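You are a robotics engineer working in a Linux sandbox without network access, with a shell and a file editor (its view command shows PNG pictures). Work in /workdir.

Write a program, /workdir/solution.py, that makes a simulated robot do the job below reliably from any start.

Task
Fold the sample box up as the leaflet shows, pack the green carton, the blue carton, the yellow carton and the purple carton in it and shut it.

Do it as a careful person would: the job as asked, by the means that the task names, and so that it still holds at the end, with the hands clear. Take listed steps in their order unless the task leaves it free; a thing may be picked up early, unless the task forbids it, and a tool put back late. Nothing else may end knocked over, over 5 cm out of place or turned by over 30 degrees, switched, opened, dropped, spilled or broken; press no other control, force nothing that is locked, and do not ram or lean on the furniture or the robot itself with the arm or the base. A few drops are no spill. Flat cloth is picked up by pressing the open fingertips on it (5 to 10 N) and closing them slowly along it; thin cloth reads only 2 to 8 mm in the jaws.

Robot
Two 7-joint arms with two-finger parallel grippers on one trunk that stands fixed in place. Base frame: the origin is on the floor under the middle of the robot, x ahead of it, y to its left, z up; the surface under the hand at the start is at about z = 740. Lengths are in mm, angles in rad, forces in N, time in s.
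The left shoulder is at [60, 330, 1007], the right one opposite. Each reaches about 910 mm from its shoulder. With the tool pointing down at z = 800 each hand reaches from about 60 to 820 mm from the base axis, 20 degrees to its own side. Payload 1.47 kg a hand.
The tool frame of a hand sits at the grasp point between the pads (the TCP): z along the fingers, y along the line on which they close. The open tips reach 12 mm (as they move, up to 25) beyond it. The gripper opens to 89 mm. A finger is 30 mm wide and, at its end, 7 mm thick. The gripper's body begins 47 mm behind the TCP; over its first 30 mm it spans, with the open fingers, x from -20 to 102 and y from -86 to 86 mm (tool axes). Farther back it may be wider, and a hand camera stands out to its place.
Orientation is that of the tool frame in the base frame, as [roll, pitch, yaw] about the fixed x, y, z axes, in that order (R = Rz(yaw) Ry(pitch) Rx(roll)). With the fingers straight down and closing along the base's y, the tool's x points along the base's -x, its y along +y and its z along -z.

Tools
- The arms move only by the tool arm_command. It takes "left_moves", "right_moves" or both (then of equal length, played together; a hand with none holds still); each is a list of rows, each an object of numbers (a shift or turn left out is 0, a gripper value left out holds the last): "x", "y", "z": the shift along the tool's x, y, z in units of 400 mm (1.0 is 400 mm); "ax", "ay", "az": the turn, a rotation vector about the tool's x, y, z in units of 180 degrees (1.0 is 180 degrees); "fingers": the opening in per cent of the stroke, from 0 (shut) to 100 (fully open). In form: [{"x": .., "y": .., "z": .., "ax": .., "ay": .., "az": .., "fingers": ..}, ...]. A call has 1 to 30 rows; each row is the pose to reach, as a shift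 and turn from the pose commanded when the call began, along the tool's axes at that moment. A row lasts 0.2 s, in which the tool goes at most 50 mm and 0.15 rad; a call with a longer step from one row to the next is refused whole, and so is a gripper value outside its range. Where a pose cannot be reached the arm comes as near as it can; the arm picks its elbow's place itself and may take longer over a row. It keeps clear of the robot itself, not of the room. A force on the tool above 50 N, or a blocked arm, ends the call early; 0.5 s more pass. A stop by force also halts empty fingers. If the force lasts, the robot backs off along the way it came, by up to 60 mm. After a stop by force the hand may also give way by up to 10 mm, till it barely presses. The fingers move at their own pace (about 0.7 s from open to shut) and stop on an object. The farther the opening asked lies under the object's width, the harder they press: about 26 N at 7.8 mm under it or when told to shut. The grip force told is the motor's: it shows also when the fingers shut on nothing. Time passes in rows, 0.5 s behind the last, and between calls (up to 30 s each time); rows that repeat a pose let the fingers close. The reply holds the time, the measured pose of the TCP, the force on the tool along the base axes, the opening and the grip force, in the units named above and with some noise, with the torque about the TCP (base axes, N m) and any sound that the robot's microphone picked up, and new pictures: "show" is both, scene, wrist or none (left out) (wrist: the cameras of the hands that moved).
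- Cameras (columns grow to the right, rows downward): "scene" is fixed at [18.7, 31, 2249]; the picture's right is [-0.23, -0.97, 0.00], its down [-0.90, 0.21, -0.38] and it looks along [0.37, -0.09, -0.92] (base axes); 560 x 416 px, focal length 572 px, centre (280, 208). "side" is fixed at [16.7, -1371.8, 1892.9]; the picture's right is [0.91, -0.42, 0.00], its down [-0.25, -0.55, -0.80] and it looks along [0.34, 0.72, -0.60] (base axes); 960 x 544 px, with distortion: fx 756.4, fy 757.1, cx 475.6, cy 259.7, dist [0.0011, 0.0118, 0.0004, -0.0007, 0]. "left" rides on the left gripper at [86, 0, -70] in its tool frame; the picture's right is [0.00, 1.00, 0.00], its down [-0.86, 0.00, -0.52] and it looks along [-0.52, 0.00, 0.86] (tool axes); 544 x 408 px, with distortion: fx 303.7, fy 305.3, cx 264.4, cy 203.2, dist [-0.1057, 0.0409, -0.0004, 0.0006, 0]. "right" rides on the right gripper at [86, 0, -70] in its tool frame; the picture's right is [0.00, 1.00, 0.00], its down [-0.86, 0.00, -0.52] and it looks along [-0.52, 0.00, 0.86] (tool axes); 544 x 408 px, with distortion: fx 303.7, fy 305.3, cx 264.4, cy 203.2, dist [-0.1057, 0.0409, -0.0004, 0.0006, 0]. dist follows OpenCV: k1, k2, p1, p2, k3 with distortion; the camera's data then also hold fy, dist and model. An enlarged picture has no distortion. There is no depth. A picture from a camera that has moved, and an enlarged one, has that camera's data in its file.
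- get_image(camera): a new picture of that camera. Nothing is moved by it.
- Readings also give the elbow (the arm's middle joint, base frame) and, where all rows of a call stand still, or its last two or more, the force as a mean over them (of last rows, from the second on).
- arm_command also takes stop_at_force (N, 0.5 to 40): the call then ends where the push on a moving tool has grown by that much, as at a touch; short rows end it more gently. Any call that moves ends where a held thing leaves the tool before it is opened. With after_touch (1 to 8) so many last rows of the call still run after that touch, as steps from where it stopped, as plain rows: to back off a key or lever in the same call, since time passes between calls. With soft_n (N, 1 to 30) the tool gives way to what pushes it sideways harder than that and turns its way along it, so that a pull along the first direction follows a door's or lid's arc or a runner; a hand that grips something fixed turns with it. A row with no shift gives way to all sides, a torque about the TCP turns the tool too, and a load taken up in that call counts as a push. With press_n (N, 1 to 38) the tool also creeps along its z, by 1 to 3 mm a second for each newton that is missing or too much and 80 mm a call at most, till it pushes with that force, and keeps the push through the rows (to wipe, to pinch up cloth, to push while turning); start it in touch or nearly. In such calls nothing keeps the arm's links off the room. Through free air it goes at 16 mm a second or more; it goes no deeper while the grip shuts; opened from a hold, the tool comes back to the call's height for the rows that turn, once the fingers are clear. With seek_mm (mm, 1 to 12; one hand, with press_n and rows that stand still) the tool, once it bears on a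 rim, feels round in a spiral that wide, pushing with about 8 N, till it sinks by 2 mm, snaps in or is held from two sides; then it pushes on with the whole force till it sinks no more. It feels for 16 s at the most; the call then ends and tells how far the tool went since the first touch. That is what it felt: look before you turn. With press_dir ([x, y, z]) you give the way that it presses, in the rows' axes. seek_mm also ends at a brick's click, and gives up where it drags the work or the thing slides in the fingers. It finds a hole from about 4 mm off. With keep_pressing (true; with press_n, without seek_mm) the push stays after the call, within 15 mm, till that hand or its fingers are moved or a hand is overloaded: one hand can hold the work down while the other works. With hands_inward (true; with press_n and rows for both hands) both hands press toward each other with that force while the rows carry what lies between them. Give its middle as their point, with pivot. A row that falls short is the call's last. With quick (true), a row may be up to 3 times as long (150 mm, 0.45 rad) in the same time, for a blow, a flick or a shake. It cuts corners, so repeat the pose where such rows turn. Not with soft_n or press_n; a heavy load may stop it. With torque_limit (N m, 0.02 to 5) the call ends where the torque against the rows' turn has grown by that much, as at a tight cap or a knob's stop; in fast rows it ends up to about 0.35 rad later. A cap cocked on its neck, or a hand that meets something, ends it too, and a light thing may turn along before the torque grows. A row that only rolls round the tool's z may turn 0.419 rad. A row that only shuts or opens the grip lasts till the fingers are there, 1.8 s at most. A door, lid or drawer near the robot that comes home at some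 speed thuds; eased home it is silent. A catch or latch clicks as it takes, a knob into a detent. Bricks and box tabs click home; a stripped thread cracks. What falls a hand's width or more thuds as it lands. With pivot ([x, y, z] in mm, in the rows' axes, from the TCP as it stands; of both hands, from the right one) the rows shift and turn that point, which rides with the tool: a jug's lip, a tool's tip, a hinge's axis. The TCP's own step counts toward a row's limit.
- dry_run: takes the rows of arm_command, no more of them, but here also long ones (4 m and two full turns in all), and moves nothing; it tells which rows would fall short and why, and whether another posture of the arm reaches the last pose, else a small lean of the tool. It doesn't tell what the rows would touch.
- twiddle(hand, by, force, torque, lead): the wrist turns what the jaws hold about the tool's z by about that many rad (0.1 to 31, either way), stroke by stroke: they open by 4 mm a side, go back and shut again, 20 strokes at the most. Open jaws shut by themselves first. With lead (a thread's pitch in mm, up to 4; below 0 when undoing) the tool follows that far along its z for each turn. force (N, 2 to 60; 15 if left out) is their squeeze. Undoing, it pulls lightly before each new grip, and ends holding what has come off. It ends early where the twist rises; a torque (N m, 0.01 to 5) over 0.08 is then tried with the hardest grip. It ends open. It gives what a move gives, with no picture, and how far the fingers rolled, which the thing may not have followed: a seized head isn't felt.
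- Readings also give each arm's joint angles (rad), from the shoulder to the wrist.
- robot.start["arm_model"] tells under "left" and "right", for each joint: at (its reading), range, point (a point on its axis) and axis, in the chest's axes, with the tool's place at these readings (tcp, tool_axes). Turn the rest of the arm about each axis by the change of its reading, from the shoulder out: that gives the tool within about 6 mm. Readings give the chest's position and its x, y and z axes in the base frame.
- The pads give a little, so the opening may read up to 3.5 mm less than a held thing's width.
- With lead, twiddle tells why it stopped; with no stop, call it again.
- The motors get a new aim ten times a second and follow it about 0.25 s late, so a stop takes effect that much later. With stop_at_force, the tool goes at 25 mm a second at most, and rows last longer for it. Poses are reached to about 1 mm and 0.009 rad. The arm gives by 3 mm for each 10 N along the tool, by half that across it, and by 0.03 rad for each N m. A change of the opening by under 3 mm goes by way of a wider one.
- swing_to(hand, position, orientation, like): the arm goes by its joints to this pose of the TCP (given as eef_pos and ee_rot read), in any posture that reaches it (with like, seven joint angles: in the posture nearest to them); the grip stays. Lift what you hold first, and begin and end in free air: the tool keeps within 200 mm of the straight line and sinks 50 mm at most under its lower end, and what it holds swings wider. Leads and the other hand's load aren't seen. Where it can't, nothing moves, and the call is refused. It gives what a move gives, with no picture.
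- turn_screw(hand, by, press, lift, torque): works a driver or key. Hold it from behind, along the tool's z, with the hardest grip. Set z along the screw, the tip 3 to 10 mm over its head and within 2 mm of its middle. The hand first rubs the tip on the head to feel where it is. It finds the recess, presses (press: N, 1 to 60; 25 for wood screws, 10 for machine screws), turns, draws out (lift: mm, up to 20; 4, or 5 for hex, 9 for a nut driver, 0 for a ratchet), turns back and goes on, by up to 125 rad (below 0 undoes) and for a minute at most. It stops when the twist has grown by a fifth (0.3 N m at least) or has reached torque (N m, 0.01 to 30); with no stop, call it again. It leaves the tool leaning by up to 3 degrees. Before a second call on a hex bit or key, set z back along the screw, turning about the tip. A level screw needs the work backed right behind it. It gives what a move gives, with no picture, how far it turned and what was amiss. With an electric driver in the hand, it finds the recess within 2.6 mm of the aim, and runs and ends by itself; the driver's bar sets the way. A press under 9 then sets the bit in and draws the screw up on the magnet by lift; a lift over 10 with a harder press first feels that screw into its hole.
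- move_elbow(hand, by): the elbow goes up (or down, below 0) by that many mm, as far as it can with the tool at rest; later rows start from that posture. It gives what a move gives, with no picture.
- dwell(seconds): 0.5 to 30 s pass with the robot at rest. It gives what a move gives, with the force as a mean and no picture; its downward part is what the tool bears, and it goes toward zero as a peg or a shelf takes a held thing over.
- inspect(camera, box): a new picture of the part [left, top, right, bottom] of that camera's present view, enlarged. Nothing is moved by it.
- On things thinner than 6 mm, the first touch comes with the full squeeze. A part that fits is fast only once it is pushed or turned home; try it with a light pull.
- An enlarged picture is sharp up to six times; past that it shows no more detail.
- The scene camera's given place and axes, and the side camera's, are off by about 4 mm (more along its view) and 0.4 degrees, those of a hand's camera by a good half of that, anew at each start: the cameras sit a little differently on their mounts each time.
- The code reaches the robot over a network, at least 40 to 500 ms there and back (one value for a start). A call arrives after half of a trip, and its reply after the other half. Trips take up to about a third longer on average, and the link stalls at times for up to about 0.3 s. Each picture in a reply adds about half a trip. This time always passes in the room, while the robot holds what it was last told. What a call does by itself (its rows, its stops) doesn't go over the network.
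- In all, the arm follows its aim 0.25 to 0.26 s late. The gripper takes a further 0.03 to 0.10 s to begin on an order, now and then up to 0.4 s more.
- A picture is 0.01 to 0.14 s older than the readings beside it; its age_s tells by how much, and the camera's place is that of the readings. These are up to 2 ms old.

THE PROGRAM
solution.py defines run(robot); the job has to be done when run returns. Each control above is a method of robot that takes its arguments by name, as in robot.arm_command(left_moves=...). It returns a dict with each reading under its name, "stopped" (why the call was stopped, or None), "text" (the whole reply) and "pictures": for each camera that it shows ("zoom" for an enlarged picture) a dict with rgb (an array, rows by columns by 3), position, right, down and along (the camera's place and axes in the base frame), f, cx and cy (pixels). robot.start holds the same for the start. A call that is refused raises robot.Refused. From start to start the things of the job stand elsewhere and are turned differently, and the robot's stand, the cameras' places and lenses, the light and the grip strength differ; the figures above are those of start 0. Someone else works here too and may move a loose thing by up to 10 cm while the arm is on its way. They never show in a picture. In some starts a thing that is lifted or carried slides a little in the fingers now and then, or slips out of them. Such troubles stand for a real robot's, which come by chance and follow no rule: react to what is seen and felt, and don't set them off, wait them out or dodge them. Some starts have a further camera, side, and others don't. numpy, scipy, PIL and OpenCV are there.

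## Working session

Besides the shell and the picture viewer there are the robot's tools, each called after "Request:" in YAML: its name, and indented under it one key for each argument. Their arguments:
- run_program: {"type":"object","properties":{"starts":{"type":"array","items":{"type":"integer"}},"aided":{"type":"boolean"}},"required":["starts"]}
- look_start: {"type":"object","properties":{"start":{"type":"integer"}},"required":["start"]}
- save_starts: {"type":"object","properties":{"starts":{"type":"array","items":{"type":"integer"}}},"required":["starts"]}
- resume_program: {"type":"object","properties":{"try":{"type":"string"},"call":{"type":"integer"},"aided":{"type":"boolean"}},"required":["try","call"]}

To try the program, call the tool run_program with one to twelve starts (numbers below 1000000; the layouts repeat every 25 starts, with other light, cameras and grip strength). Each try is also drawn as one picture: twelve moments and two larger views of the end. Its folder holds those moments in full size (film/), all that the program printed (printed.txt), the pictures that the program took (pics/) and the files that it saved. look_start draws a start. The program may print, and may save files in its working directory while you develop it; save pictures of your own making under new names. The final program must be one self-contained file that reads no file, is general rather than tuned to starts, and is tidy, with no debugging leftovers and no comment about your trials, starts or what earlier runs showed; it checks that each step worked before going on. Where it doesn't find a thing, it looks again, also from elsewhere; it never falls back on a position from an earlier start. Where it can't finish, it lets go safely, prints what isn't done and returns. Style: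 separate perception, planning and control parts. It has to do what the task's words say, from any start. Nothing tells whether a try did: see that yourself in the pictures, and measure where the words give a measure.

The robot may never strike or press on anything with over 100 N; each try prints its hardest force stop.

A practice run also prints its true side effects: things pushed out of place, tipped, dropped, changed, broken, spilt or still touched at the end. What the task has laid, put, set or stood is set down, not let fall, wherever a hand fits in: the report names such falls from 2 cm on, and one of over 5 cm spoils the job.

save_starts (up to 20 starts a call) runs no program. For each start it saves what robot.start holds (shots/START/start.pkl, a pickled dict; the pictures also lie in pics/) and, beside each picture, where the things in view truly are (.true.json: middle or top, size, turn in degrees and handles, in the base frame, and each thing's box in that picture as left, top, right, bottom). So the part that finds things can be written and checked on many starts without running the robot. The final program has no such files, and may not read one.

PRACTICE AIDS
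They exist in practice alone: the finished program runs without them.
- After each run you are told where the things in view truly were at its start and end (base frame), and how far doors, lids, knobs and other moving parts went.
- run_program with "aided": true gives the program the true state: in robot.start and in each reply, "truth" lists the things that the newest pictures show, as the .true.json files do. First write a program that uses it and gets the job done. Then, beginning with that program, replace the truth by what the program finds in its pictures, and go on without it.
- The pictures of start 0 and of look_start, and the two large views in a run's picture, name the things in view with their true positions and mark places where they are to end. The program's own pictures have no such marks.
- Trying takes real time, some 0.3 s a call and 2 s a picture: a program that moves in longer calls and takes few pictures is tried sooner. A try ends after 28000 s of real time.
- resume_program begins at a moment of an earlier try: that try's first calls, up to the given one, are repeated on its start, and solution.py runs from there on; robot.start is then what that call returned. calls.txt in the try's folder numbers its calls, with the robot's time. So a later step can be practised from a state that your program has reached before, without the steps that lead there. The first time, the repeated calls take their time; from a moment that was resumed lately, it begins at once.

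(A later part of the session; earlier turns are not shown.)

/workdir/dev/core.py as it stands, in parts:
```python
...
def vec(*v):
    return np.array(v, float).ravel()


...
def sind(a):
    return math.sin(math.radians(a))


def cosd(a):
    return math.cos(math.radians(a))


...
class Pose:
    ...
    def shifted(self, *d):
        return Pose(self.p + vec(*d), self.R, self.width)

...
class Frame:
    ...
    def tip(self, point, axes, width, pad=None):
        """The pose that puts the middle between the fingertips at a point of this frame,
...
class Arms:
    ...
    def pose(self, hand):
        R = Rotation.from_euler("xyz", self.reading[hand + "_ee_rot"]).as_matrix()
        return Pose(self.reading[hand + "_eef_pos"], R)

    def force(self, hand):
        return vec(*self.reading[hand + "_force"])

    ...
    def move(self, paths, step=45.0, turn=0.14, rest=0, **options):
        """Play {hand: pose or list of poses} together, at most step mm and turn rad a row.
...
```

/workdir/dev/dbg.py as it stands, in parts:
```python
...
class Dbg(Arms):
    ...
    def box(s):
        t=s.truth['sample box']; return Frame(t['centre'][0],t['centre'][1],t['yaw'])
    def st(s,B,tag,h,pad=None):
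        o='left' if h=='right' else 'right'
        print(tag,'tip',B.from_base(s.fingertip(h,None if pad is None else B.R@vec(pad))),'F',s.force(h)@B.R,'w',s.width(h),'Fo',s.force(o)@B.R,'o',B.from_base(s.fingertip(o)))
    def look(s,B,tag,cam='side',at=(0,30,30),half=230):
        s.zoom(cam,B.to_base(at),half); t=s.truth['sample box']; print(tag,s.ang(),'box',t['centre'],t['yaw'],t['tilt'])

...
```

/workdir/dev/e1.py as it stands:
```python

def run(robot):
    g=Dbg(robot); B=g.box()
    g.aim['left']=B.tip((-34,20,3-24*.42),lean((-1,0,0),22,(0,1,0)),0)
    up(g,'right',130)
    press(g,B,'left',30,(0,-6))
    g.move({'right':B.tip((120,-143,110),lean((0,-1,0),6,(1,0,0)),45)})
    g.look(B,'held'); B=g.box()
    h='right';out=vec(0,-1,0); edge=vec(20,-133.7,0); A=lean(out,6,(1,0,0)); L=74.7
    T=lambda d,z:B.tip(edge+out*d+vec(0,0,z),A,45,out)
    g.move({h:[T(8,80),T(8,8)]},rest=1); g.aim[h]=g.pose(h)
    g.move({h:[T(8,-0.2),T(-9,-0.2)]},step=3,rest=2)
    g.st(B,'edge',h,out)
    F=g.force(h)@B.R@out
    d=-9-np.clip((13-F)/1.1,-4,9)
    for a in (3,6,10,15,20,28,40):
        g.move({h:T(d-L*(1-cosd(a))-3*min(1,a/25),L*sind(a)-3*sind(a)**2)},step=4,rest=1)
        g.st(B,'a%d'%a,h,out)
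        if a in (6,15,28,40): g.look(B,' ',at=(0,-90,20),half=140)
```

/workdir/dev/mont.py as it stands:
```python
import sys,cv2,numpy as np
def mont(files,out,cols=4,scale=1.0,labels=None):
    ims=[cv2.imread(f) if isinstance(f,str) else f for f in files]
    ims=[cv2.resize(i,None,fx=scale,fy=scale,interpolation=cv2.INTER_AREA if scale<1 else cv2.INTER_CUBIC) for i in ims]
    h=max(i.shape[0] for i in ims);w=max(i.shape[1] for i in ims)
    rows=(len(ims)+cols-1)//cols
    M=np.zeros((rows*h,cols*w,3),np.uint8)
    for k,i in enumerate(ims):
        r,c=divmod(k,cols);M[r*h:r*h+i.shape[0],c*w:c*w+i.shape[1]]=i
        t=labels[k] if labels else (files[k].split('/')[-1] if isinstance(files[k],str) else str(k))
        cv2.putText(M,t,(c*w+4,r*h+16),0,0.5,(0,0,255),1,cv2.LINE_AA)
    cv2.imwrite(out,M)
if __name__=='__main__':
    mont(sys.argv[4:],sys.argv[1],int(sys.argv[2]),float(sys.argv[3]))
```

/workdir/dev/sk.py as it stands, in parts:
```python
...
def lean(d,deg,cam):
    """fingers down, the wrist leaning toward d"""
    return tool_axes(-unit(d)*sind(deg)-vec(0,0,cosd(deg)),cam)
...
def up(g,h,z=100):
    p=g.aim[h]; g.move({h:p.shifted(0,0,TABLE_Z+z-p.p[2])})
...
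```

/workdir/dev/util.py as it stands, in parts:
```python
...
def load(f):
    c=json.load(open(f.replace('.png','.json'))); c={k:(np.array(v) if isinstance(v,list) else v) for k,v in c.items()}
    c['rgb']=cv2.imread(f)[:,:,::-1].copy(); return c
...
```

```bash
cd /workdir; cat dev/core.py; cat dev/b.sh
```

```text
import math

import cv2
import numpy as np
from scipy.optimize import least_squares
from scipy.spatial.transform import Rotation

# =============================================================================
# Geometry
# =============================================================================

TABLE_Z = 740.0
STROKE = 88.9
HANDS = ("left", "right")
SIGN = {"left": -1, "right": 1}
HAND_AT = {-1: "left", 1: "right"}


class Trouble(Exception):
    """A step did not work and could not be put right."""


def vec(*v):
    return np.array(v, float).ravel()


def unit(v):
    v = np.asarray(v, float)
    return v / np.linalg.norm(v)


def sind(a):
    return math.sin(math.radians(a))


def cosd(a):
    return math.cos(math.radians(a))


def wrap(a, period=360.0):
    return (a + period / 2) % period - period / 2


def rot(axis, degrees):
    return Rotation.from_rotvec(unit(axis) * math.radians(degrees)).as_matrix()


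def rot_z(degrees):
    c, s = cosd(degrees), sind(degrees)
    return np.array([[c, -s, 0], [s, c, 0], [0, 0, 1.0]])


def tool_axes(fingers, camera):
    """Tool orientation from the way the fingers point and the side the camera is on."""
    z = unit(fingers)
    x = unit(vec(camera) - z * (vec(camera) @ z))
    return np.column_stack([x, np.cross(z, x), z])


def tip_reach(width):
    """How far the fingertips stand beyond the TCP at this opening."""
    return math.sqrt(55.0 ** 2 - (width / 2 - 9.0) ** 2) - 30.0


class Pose:
    """A TCP pose in the base frame, with an opening in mm (None keeps the last)."""

    def __init__(self, p, R, width=None):
        self.p, self.R, self.width = vec(p), R, width

    def shifted(self, *d):
        return Pose(self.p + vec(*d), self.R, self.width)

    def opened(self, width):
        return Pose(self.p, self.R, width)


class Frame:
    """An upright frame on the table top."""

    def __init__(self, x, y, yaw):
        self.x, self.y, self.yaw = float(x), float(y), float(yaw)
        self.origin, self.R = vec(x, y, TABLE_Z), rot_z(yaw)

    def to_base(self, points):
        return np.asarray(points, float) @ self.R.T + self.origin

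    def from_base(self, points):
        return (np.asarray(points, float) - self.origin) @ self.R

    def tip(self, point, axes, width, pad=None):
        """The pose that puts the middle between the fingertips at a point of this frame,
        or, with pad, the end of the pad of the finger that lies in that direction."""
        p = vec(point) - axes[:, 2] * tip_reach(width)
        if pad is not None:
            p -= axes[:, 1] * np.sign(axes[:, 1] @ vec(pad)) * width / 2
        return Pose(self.to_base(p), self.R @ axes, width)


# =============================================================================
# Control
# =============================================================================

class Kinematics:
    """Joint angles of one arm for a pose, with the elbow kept up."""

    def __init__(self, model, chest, chest_axes):
        self.at, self.range = vec(*model["at"]), np.array(model["range"])
        self.points = np.array(model["point"]) @ chest_axes + chest
        self.axes = np.array(model["axis"]) @ chest_axes
        self.tcp = np.array(model["tcp"]) @ chest_axes + chest
        self.tool = (np.array(model["tool_axes"]) @ chest_axes).T

    def forward(self, q):
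        p, R = self.tcp, self.tool
        for i in range(6, -1, -1):
            turn = Rotation.from_rotvec(unit(self.axes[i]) * (q[i] - self.at[i])).as_matrix()
            p, R = self.points[i] + turn @ (p - self.points[i]), turn @ R
        return p, R

    def inverse(self, pose):
        def error(q):
            p, R = self.forward(q)
            return np.r_[p - pose.p, 200 * Rotation.from_matrix(R @ pose.R.T).as_rotvec(), 5 * q[2]]

        seed = vec(0, 0, 0, 1.8, 0, 1.2, 0)
        return least_squares(error, seed, bounds=self.range.T).x


class Arms:
    """Moves the hands through absolute poses and keeps the latest readings."""

    def __init__(self, robot):
        self.robot, self.reading, self.sounds = robot, dict(robot.start), []
        start = robot.start
        self.kinematics = {h: Kinematics(start["arm_model"][h], vec(*start["chest position"]),
                                         np.array(start["chest axes"])) for h in HANDS}
        self.aim = {h: self.pose(h) for h in HANDS}

    def pose(self, hand):
        R = Rotation.from_euler("xyz", self.reading[hand + "_ee_rot"]).as_matrix()
        return Pose(self.reading[hand + "_eef_pos"], R)

    def force(self, hand):
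        return vec(*self.reading[hand + "_force"])

    def width(self, hand):
        return self.reading[hand + "_width"]

    def fingertip(self, hand, pad=None):
        pose, width = self.pose(hand), self.width(hand)
        p = pose.p + pose.R[:, 2] * tip_reach(width)
        if pad is not None:
            p += pose.R[:, 1] * np.sign(pose.R[:, 1] @ vec(pad)) * width / 2
        return p

    def take(self, reply):
        self.reading.update(reply)
        return reply

    def swing(self, hand, pose):
        like = self.kinematics[hand].inverse(pose)
        self.take(self.robot.swing_to(hand=hand, position=pose.p.tolist(), like=like.tolist(),
                                      orientation=Rotation.from_matrix(pose.R).as_euler("xyz").tolist()))
        self.aim[hand] = pose

    def move(self, paths, step=45.0, turn=0.14, rest=0, **options):
        """Play {hand: pose or list of poses} together, at most step mm and turn rad a row.
        Returns why the robot stopped early, or None."""
        rows = self._rows(paths, step, turn, rest)
        for first in range(0, len(next(iter(rows.values()))), 30):
            part = {h: r[first:first + 30] for h, r in rows.items()}
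            moves = {h + "_moves": [self._row(self.aim[h], pose) for pose in r] for h, r in part.items()}
            reply = self.take(self.robot.arm_command(**moves, **options))
            if reply["stopped"]:
                self.aim = {h: self.pose(h) for h in HANDS}
                return reply["stopped"]
            self.aim.update({h: r[-1] for h, r in part.items()})
        return None

    def _rows(self, paths, step, turn, rest):
        paths = {h: p if isinstance(p, list) else [p] for h, p in paths.items()}
        last = {h: self.aim[h] for h in paths}
        rows = {h: [] for h in paths}
        for i in range(max(map(len, paths.values()))):
            goal = {h: p[min(i, len(p) - 1)] for h, p in paths.items()}
            turns = {h: Rotation.from_matrix(last[h].R.T @ goal[h].R).as_rotvec() for h in paths}
            count = max(1, *(math.ceil(max(np.linalg.norm(goal[h].p - last[h].p) / step,
                                           np.linalg.norm(turns[h]) / turn)) for h in paths))
            for h in paths:
                for k in np.arange(1, count + 1) / count:
                    rows[h].append(Pose(last[h].p + k * (goal[h].p - last[h].p),
                                        last[h].R @ Rotation.from_rotvec(k * turns[h]).as_matrix(),
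                                        goal[h].width))
            last = goal
        return {h: r + r[-1:] * rest for h, r in rows.items()}

    @staticmethod
    def _row(origin, pose):
        shift = origin.R.T @ (pose.p - origin.p) / 400
        turn = Rotation.from_matrix(origin.R.T @ pose.R).as_rotvec() / math.pi
        row = dict(zip(("x", "y", "z", "ax", "ay", "az"), np.r_[shift, turn].tolist()))
        if pose.width is not None:
            row["fingers"] = float(np.clip(100 * pose.width / STROKE, 0, 100))
        return row
cd /workdir; cat dev/core.py dev/dbg.py dev/sk.py dev/e1.py > solution.py; python3 -m py_compile solution.py
```

```bash
cd /workdir; cat dev/dbg.py | cut -c1-260; cat dev/sk.py; cat dev/e1.py; ls runs; ls start0 start0/pics
```

```text
np.set_printoptions(precision=1, suppress=True, linewidth=200)
class Dbg(Arms):
    def __init__(s,robot):
        s.truth={}; s.cams={}
        if 'arm_model' not in robot.start: robot.start['arm_model']=_AM
        Arms.__init__(s,robot); s.take(robot.start)
        if not s.truth: s.pic('scene')
    def take(s,r):
        Arms.take(s,r)
        if r.get('truth'): s.truth.update({t['name'].replace('sample box ',''):t for t in r['truth']}); s.fresh={t['name'].replace('sample box ','') for t in r['truth']}
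        for c,p in r.get('pictures',{}).items():
            if c!='zoom': s.cams[c]=p
        known=('time_s','left_','right_','chest','left joints','right joints')
        for l in r['text'].split('\n'):
            if not l.startswith(known) and 'times; it has' not in l and l.strip(): print('   !',l[:260])
        return r
    def zoom(s,cam,p,half):
        if cam not in s.cams: s.take(s.robot.get_image(camera=cam))
        c=s.cams[cam]
        d=np.asarray(p)-c['position']; z=d@c['along']
        u=c['cx']+c['f']*(d@c['right'])/z; v=c['cy']+c['f']*(d@c['down'])/z; k=c['f']*half/z
        H,W=c['rgb'].shape[:2]; kv=k*H/W
        return s.take(s.robot.inspect(camera=cam,box=[int(max(0,u-k)),int(max(0,v-kv)),int(min(W,u+k)),int(min(H,v+kv))]))
    def pic(s,cam): return s.take(s.robot.get_image(camera=cam))
    def ang(s):
        ab=lambda k:''.join(w[0] for w in k.split()) if k!='lid' else 'lid'
        return ' '.join(f"{ab(k)}={t['now']:.0f}" for k,t in s.truth.items() if 'now' in t and k in s.fresh)
    def box(s):
        t=s.truth['sample box']; return Frame(t['centre'][0],t['centre'][1],t['yaw'])
    def st(s,B,tag,h,pad=None):
        o='left' if h=='right' else 'right'
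        print(tag,'tip',B.from_base(s.fingertip(h,None if pad is None else B.R@vec(pad))),'F',s.force(h)@B.R,'w',s.width(h),'Fo',s.force(o)@B.R,'o',B.from_base(s.fingertip(o)))
    def look(s,B,tag,cam='side',at=(0,30,30),half=230):
        s.zoom(cam,B.to_base(at),half); t=s.truth['sample box']; print(tag,s.ang(),'box',t['centre'],t['yaw'],t['tilt'])

_AM={'left': {'at': [0.67387, -0.28397, -0.2597, 2.21814, -0.07714, 1.19956, -2.68885], 'range': [[-3.05433, 3.05433], [-2.02458, 2.05949], [-3.05433, 3.05433], [-0.05236, 3.15905], [-3.05433, 3.05433], [-1.65806, 3.10669], [-3.05433, 3.05433]], 'point': [[60.

def home(g):
    for h in HANDS:
        g.swing(h,Pose((400,-SIGN[h]*330,950),tool_axes((0,0,-1),(1,0,0))))
def lean(d,deg,cam):
    """fingers down, the wrist leaning toward d"""
    return tool_axes(-unit(d)*sind(deg)-vec(0,0,cosd(deg)),cam)
def press(g,B,h,N,side=(0,0)):
    want=-B.R@vec(side[0],side[1],-N)
    for i in range(4):
        e=want-g.force(h)
        if np.abs(e).max()<2: break
        g.move({h:g.aim[h].shifted(-e*vec(0.4,0.4,0.36))},step=3,rest=2)
        print('   press',B.from_base(g.fingertip(h)),g.force(h)@B.R,B.from_base(g.aim[h].p)-B.from_base(g.pose(h).p))
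def hold(g,B,s,at,deg=22,cam=(0,1,0),N=28,side=(0,0)):
    h=HAND_AT[s]; A=lean((s,0,0),deg,cam)
    g.move({h:[B.tip((at[0],at[1],90),A,0),B.tip((at[0],at[1],12),A,0)]},rest=1)
    g.aim[h]=g.pose(h)
    g.move({h:[B.tip((at[0],at[1],3),A,0),B.tip((at[0]+s*1.5,at[1]-4,3-0.4*N),A,0)]},step=3,rest=2)
    g.st(B,'hold',h)
    press(g,B,h,N,side)
def pry(g,B,h,edge,out,cam,L,top,push=14,w=45,shorten=0):
    out=unit(out); edge=vec(edge); A=lean(out,6,cam)
    T=lambda d,z:B.tip(edge+out*d+vec(0,0,z),A,w,out)
    g.move({h:[T(8,80),T(8,8)]},rest=1); g.aim[h]=g.pose(h)
    g.move({h:[T(8,-0.5),T(-9,-0.5)]},step=3,rest=2)
    g.st(B,'edge',h,out)
    F=g.force(h)@B.R@out
    d=-9-np.clip((push-F)/1.1,-4,9)
    g.move({h:[T(d,-0.5)]+[T(d-L*(1-cosd(a))-shorten*min(1,a/25),L*sind(a)-3*sind(a)**2) for a in np.linspace(0,top,15)[1:]]},step=4)
    g.st(B,'lift %.1f'%d,h,out)
    return T
def up(g,h,z=100):
    p=g.aim[h]; g.move({h:p.shifted(0,0,TABLE_Z+z-p.p[2])})
def side(g,B,s,final=121):
    h=HAND_AT[s]; A=lean((s,0,0),6,(0,1,0)); w=45
    T=lambda x,z:B.tip((s*x,0,z),A,w,(s,0,0))
    g.move({h:[T(150,80),T(150,8)]})
    g.move({h:[T(150,-0.5),T(130,-0.5)]},step=3,rest=2)
    g.st(B,'edge',h,(s,0,0))
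    g.move({h:[T(130-35*(1-cosd(a)),35*sind(a)-3*sind(a)**2) for a in range(4,57,4)]},step=3)
    g.st(B,'lift',h,(s,0,0))
    g.move({h:[T(135,27),T(148,22),T(148,3),T(138,3)]},step=8)
    g.move({h:[T(106.5+27*cosd(a)+1.5*sind(a),1.5+27*sind(a)-1.5*cosd(a)) for a in np.linspace(22,final,18)]},step=4,rest=2)
    g.st(B,'over',h,(s,0,0))
def side_off(g,B,s):
    h=HAND_AT[s]; A=lean((s,0,0),6,(0,1,0)); w=45
    T=lambda x,z:B.tip((s*x,0,z),A,w,(s,0,0))
    g.move({h:[T(105,29),T(125,29),T(125,60)]},step=6)
def ear(g,B,s,e,gap=17):
    h=HAND_AT[s]; A=lean((s,0,0),0,(0,1,0)); w=50; z=9
    # inner finger: pad plane x, finger middle y
    T=lambda x,y,z=z,w=w:B.tip((s*x,e*y,z),A,w,(-s,0,0))
    g.move({h:[T(136,102,60),T(136,102)]},step=25)
    path=[T(120,102),T(105,98),T(92,88),T(82,74),T(77,62),T(76,50),T(77,38),T(78,27)]
    g.move({h:path},step=6)
    g.st(B,'ear',h,(-s,0,0))
    g.move({h:[T(78+(108-gap-78)*k,27,z,w+(gap-w)*k) for k in (0.25,0.5,0.75,1)]},step=6,rest=3)
    g.st(B,'pinch',h,(-s,0,0))
    g.look(B,'  ear in',at=(s*100,e*40,20),half=120)
    g.move({h:[T(80,27,z,42),T(80,27,60,42)]},step=12)
def front1(g,B,X=20,top=62):
    h='right'
    T=pry(g,B,h,(X,-133.7,0),(0,-1,0),(1,0,0),74.7,top,shorten=3)
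    g.look(B,'  lift',at=(0,-50,20),half=160)
    g.move({h:[T(-24,62),T(16,55)]},step=10)
def front2(g,B,X=45):
    h='right'; A=lean((0,-1,0),0,(1,0,0)); w=38
    T=lambda y,z,w=w:B.tip((X,y,z),A,w,(0,1,0))
    g.move({h:[T(-160,55),T(-150,25)]},step=15)
    g.look(B,'  rest',at=(0,-50,20),half=160)
    for path in ([T(-135,27),T(-115,42),T(-95,54),T(-72,61)],[T(-56,60),T(-44,54),T(-36,46),T(-32,38)],[T(-32,29),T(-34,21)],[T(-38,16,34),T(-43,13,24)],[T(-47,12,16),T(-51,12,8)]):
        g.move({h:path},step=5,rest=2)
        g.st(B,'roll',h,(0,1,0)); g.look(B,'  ',at=(0,-50,20),half=160)
    g.move({h:[T(-40,14,30),T(-40,70,30)]},step=12)
    g.look(B,'  done',at=(0,-50,20),half=160)

def run(robot):
    g=Dbg(robot); B=g.box()
    g.aim['left']=B.tip((-34,20,3-24*.42),lean((-1,0,0),22,(0,1,0)),0)
    up(g,'right',130)
    press(g,B,'left',30,(0,-6))
    g.move({'right':B.tip((120,-143,110),lean((0,-1,0),6,(1,0,0)),45)})
    g.look(B,'held'); B=g.box()
    h='right';out=vec(0,-1,0); edge=vec(20,-133.7,0); A=lean(out,6,(1,0,0)); L=74.7
    T=lambda d,z:B.tip(edge+out*d+vec(0,0,z),A,45,out)
    g.move({h:[T(8,80),T(8,8)]},rest=1); g.aim[h]=g.pose(h)
    g.move({h:[T(8,-0.2),T(-9,-0.2)]},step=3,rest=2)
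    g.st(B,'edge',h,out)
    F=g.force(h)@B.R@out
    d=-9-np.clip((13-F)/1.1,-4,9)
    for a in (3,6,10,15,20,28,40):
        g.move({h:T(d-L*(1-cosd(a))-3*min(1,a/25),L*sind(a)-3*sind(a)**2)},step=4,rest=1)
        g.st(B,'a%d'%a,h,out)
        if a in (6,15,28,40): g.look(B,' ',at=(0,-90,20),half=140)
003_start5
004_start11
005_start11
006_start11
007_start11
008_start11
009_start5
010_start11
011_start11
012_start11
013_start11
014_start11
015_start11
start0:
pics

start0/pics:
000_left.json
000_left.png
000_right.json
000_right.png
000_scene.json
000_scene.png
000_side.json
000_side.png
```

View /workdir/start0/pics/000_side.png

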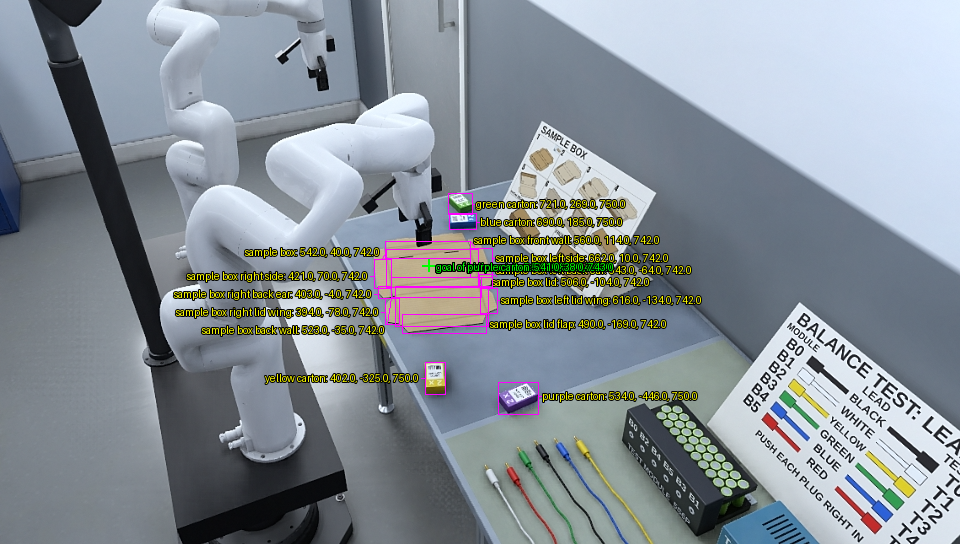

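```bash
cd /workdir; ls runs/015_start11 runs/015_start11/pics runs/012_start11/pics | head -80; cat runs/015_start11/printed.txt | cut -c1-220; python3 -c "
import json
t=json.load(open('shots/11/pics/000_scene.true.json'))
print(json.dumps(t)[:5000])
"
```

```text
runs/012_start11/pics:
006_side.json
006_side.png
007_zoom.json
007_zoom.png
018_zoom.json
018_zoom.png
025_zoom.json
025_zoom.png
037_zoom.json
037_zoom.png
043_zoom.json
043_zoom.png
050_zoom.json
050_zoom.png
057_zoom.json
057_zoom.png
063_zoom.json
063_zoom.png
069_zoom.json
069_zoom.png
071_zoom.json
071_zoom.png

runs/015_start11:
calls.txt
film
film.png
pics
printed.txt
solution.py

runs/015_start11/pics:
072_zoom.json
072_zoom.png
080_side.json
080_side.png
081_zoom.json
081_zoom.png
087_zoom.json
087_zoom.png
090_zoom.json
090_zoom.png
094_zoom.json
094_zoom.png
096_zoom.json
096_zoom.png
   press [-35.   17.4   3.1] [-0.5 -2.2 23.9] [  0.2  -1.  -13.8]
   press [-34.9  17.4   3.1] [-1.7  2.  25.9] [ -0.   -4.1 -16. ]
   press [-35.1  17.3   3.3] [-0.4  3.6 27.3] [ -0.5  -5.5 -17.6]
   press [-35.1  17.3   3.3] [-0.7  5.8 27.6] [ -0.6  -6.4 -18.6]
   ! taken
held rfe=87 lbe=87 ls=64 bw=0 lfe=86 rbe=86 fw=0 wt=-0 iw=-0 lid=-0 llw=0 box [478.0, 31.0, 741.0] -86.0 0
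edge tip [  19.1 -134.     0.6] F [ 0.9 -9.1  6.8] w 47.2 Fo [-0.   5.6 27.7] o [-35.1  16.9   3.3]
a3 tip [  19.7 -132.9    0.8] F [  1.8 -14.6   2. ] w 47.3 Fo [-0.4  5.  26.8] o [-35.2  17.3   3.4]
a6 tip [  20.5 -131.6    4.8] F [  1.6 -13.8   0.7] w 47.3 Fo [ 0.   6.  26.7] o [-35.4  18.    3.5]
  rfe=87 rs=76 lbe=87 ls=64 bw=0 lfe=86 rbe=85 fw=2 wt=2 iw=1 lid=-0 box [479.0, 31.0, 741.0] -86.0 0
a10 tip [  20.8 -130.6    9.5] F [  2.3 -13.7   0.6] w 47.3 Fo [ 0.1  6.4 27.1] o [-35.4  18.2   3.1]
a15 tip [  20.7 -128.4   17.3] F [  3.5 -14.4   2.5] w 47.3 Fo [ 0.   6.  26.1] o [-35.5  18.3   3.1]
  rfe=87 rs=76 lbe=87 ls=64 bw=0 lfe=86 rbe=85 fw=6 wt=8 iw=7 lid=-0 box [480.0, 31.0, 741.0] -86.0 0
a20 tip [  20.5 -126.2   23.2] F [  3.8 -14.7   3.6] w 47.3 Fo [-0.4  7.1 26.9] o [-35.4  18.4   3.1]
a28 tip [  20.8 -120.4   33.3] F [  2.9 -13.2   4.9] w 47.3 Fo [ 0.   7.2 26.4] o [-35.5  18.5   3.1]
  rfe=87 rs=76 lbe=87 ls=64 bw=0 lfe=86 rbe=85 fw=12 wt=17 iw=14 lid=-0 box [480.0, 31.0, 741.0] -86.0 0
a40 tip [  20.1 -102.4   47.3] F [ 0.2 -0.   0.8] w 44.9 Fo [ 0.2  6.9 26.2] o [-35.5  18.5   3.1]
  rfe=87 rs=76 lbe=87 ls=64 bw=0 lfe=86 rbe=85 fw=-0 wt=7 iw=-1 lid=-0 box [480.0, 31.0, 741.0] -86.0 0
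{"time_s": 0.0, "things": [{"name": "sample box", "centre": [469.0, 33.0, 741.0], "size": [213.0, 118.0, 3.0], "yaw": -87.0, "tilt": 0, "foot_top_z": [740.0, 743.0], "box": [226, 149, 326, 257]}, {"name": "green carton", "centre": [609.0, 268.0, 750.0], "size": [40.0, 70.0, 21.0], "yaw": 91.0, "tilt": 0, "foot_top_z": [740.0, 761.0], "box": [265, 74, 301, 104]}, {"name": "sample box inside", "top": [471.0, 33.0, 743.0], "size": [186.0, 81.0], "yaw": -87.0}, {"name": "blue carton", "centre": [501.0, 304.0, 750.0], "size": [40.0, 70.0, 21.0], "yaw": -3.0, "tilt": 0, "foot_top_z": [740.0, 761.0], "box": [219, 78, 247, 112]}, {"name": "yellow carton", "centre": [682.0, -224.0, 750.0], "size": [40.0, 70.0, 21.0], "yaw": -24.0, "tilt": 0, "foot_top_z": [740.0, 761.0], "box": [415, 242, 443, 280]}, {"name": "purple carton", "centre": [582.0, -298.0, 750.0], "size": [40.0, 70.0, 21.0], "yaw": -108.0, "tilt": 0, "foot_top_z": [740.0, 761.0], "box": [385, 302, 427, 330]}, {"name": "sample box left side", "centre": [463.0, 157.0, 741.0], "moves": "turns", "axis": [1.0, 0.05, 0.0], "pivot": [464.0, 139.0, 741.0], "now": 0.0, "shut_open": [90.0, 0.0], "box": [219, 138, 273, 172]}, {"name": "sample box left front ear", "centre": [387.0, 153.0, 741.0], "handles": [[371.0, 145.0, 741.0]], "moves": "turns", "axis": [-0.05, 1.0, 0.0], "pivot": [408.0, 155.0, 741.0], "now": 0.0, "shut_open": [90.0, 0.0], "box": [204, 161, 226, 181]}, {"name": "sample box left back ear", "centre": [539.0, 160.0, 741.0], "handles": [[554.0, 153.0, 741.0]], "moves": "turns", "axis": [0.05, -1.0, 0.0], "pivot": [519.0, 160.0, 741.0], "now": 0.0, "shut_open": [90.0, 0.0], "box": [266, 133, 289, 149]}, {"name": "sample box front wall", "centre": [392.0, 29.0, 741.0], "moves": "turns", "axis": [-0.05, 1.0, 0.0],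 "pivot": [410.0, 30.0, 741.0], "now": -0.0, "shut_open": [90.0, 0.0], "box": [210, 173, 275, 266]}, {"name": "sample box wall top", "centre": [372.0, 28.0, 741.0], "moves": "turns", "axis": [-0.05, 1.0, 0.0], "pivot": [375.0, 29.0, 741.0], "now": -0.0, "shut_open": [90.0, 0.0], "box": [209, 182, 259, 265]}, {"name": "red plug", "centre": [390.0, -506.0, 746.0], "size": [13.0, 13.0, 56.0], "yaw": 177.0, "tilt": 90, "foot_top_z": [740.0, 753.0]}, {"name": "sample box inner wall", "centre": [351.0, 27.0, 741.0], "handles": [[342.0, 27.0, 741.0]], "moves": "turns", "axis": [-0.05, 1.0, 0.0], "pivot": [368.0, 28.0, 741.0], "now": 0.0, "shut_open": [90.0, 0.0], "box": [195, 183, 256, 272]}, {"name": "blue plug", "centre": [501.0, -494.0, 746.0], "size": [13.0, 13.0, 56.0], "yaw": 177.0, "tilt": 90, "foot_top_z": [740.0, 753.0]}, {"name": "yellow plug", "centre": [538.0, -506.0, 746.0], "size": [13.0, 13.0, 56.0], "yaw": 177.0, "tilt": 90, "foot_top_z": [740.0, 753.0]}, {"name": "black plug", "centre": [464.0, -482.0, 746.0], "size": [13.0, 13.0, 56.0], "yaw": 177.0, "tilt": 90, "foot_top_z": [740.0, 753.0]}]}
```

```bash
cd /workdir; python3 dev/mont.py /tmp/m.png 2 0.8 runs/015_start11/pics/081_zoom.png runs/015_start11/pics/090_zoom.png runs/015_start11/pics/094_zoom.png runs/015_start11/pics/096_zoom.png; ls runs/003_start5/pics runs/009_start5/pics
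```

```text
runs/003_start5/pics:
000_left.json
000_left.png
000_right.json
000_right.png
000_scene.json
000_scene.png
000_side.json
000_side.png
001_zoom.json
001_zoom.png
002_zoom.json
002_zoom.png
003_zoom.json
003_zoom.png
004_zoom.json
004_zoom.png
005_zoom.json
005_zoom.png
006_zoom.json
006_zoom.png
007_zoom.json
007_zoom.png

runs/009_start5/pics:
000_left.json
000_left.png
000_right.json
000_right.png
000_scene.json
000_scene.png
000_side.json
000_side.png
001_zoom.json
001_zoom.png
002_zoom.json
002_zoom.png
003_zoom.json
003_zoom.png
004_zoom.json
004_zoom.png
005_zoom.json
005_zoom.png
006_zoom.json
006_zoom.png
```

View /tmp/m.png

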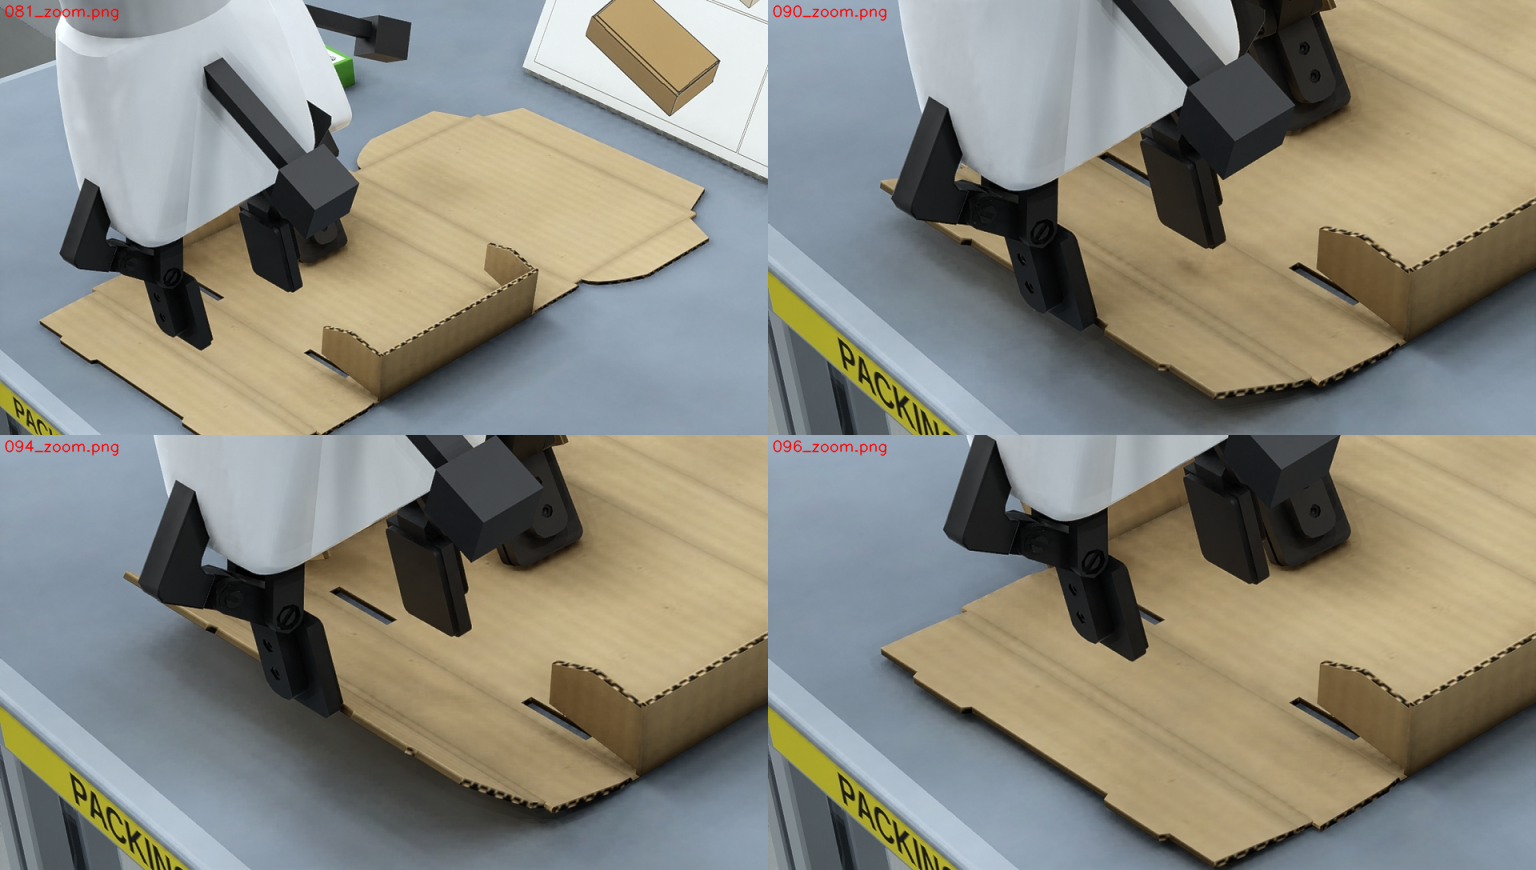

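```bash
cd /workdir; cat > dev/e1.py <<'EOF'

def run(robot):
    g=Dbg(robot); B=g.box()
    g.aim['left']=B.tip((-34,20,3-24*.42),lean((-1,0,0),22,(0,1,0)),0)
    up(g,'right',130)
    g.move({'left':g.aim['left'].shifted(B.R@vec(0,-7,-7))},step=3,rest=2)
    g.move({'right':B.tip((120,-143,110),lean((0,-1,0),6,(1,0,0)),45)})
    g.look(B,'held'); B=g.box()
    h='right';out=vec(0,-1,0); edge=vec(30,-133.7,0); A=lean(out,6,(1,0,0)); L=74.7
    T=lambda d,z:B.tip(edge+out*d+vec(0,0,z),A,45,out)
    g.move({h:[T(8,80),T(8,8)]},rest=1); g.aim[h]=g.pose(h)
    g.move({h:[T(8,-0.2),T(-9,-0.2)]},step=3,rest=2)
    g.st(B,'edge',h,out)
    F=g.force(h)@B.R@out
    d=-9-np.clip((13-F)/1.1,-4,9)
    g.move({h:[T(d,-0.2)]+[T(d-L*(1-cosd(a))-3*min(1,a/25),L*sind(a)-3*sind(a)**2) for a in (3,6,10,15,20,24,28)]},step=4,rest=3)
    g.st(B,'lift',h,out); g.look(B,' ',at=(0,-90,20),half=140)
    g.move({h:[T(-8,28),T(8,15),T(8,0.5)]},step=8)
    g.look(B,' rest',at=(0,-90,20),half=140)
    g.move({h:[T(-6,0.5)]},step=4,rest=1)
    g.st(B,'edge2',h,out)
    arc=lambda a,r:T(r*cosd(a)-L,r*sind(a)-5)
    for a,r in ((15,68),(30,68),(45,68),(60,68),(75,66),(88,60)):
        g.move({h:arc(a,r)},step=5,rest=1)
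        g.st(B,'a%d'%a,h,out)
        if a in (30,60,88): g.look(B,' ',at=(0,-90,20),half=140)
    g.move({h:[T(-55,55),T(10,60)]},step=10)
    g.look(B,' rest',at=(0,-90,20),half=140)
EOF
sh dev/b.sh
```

```text
(no output)
```

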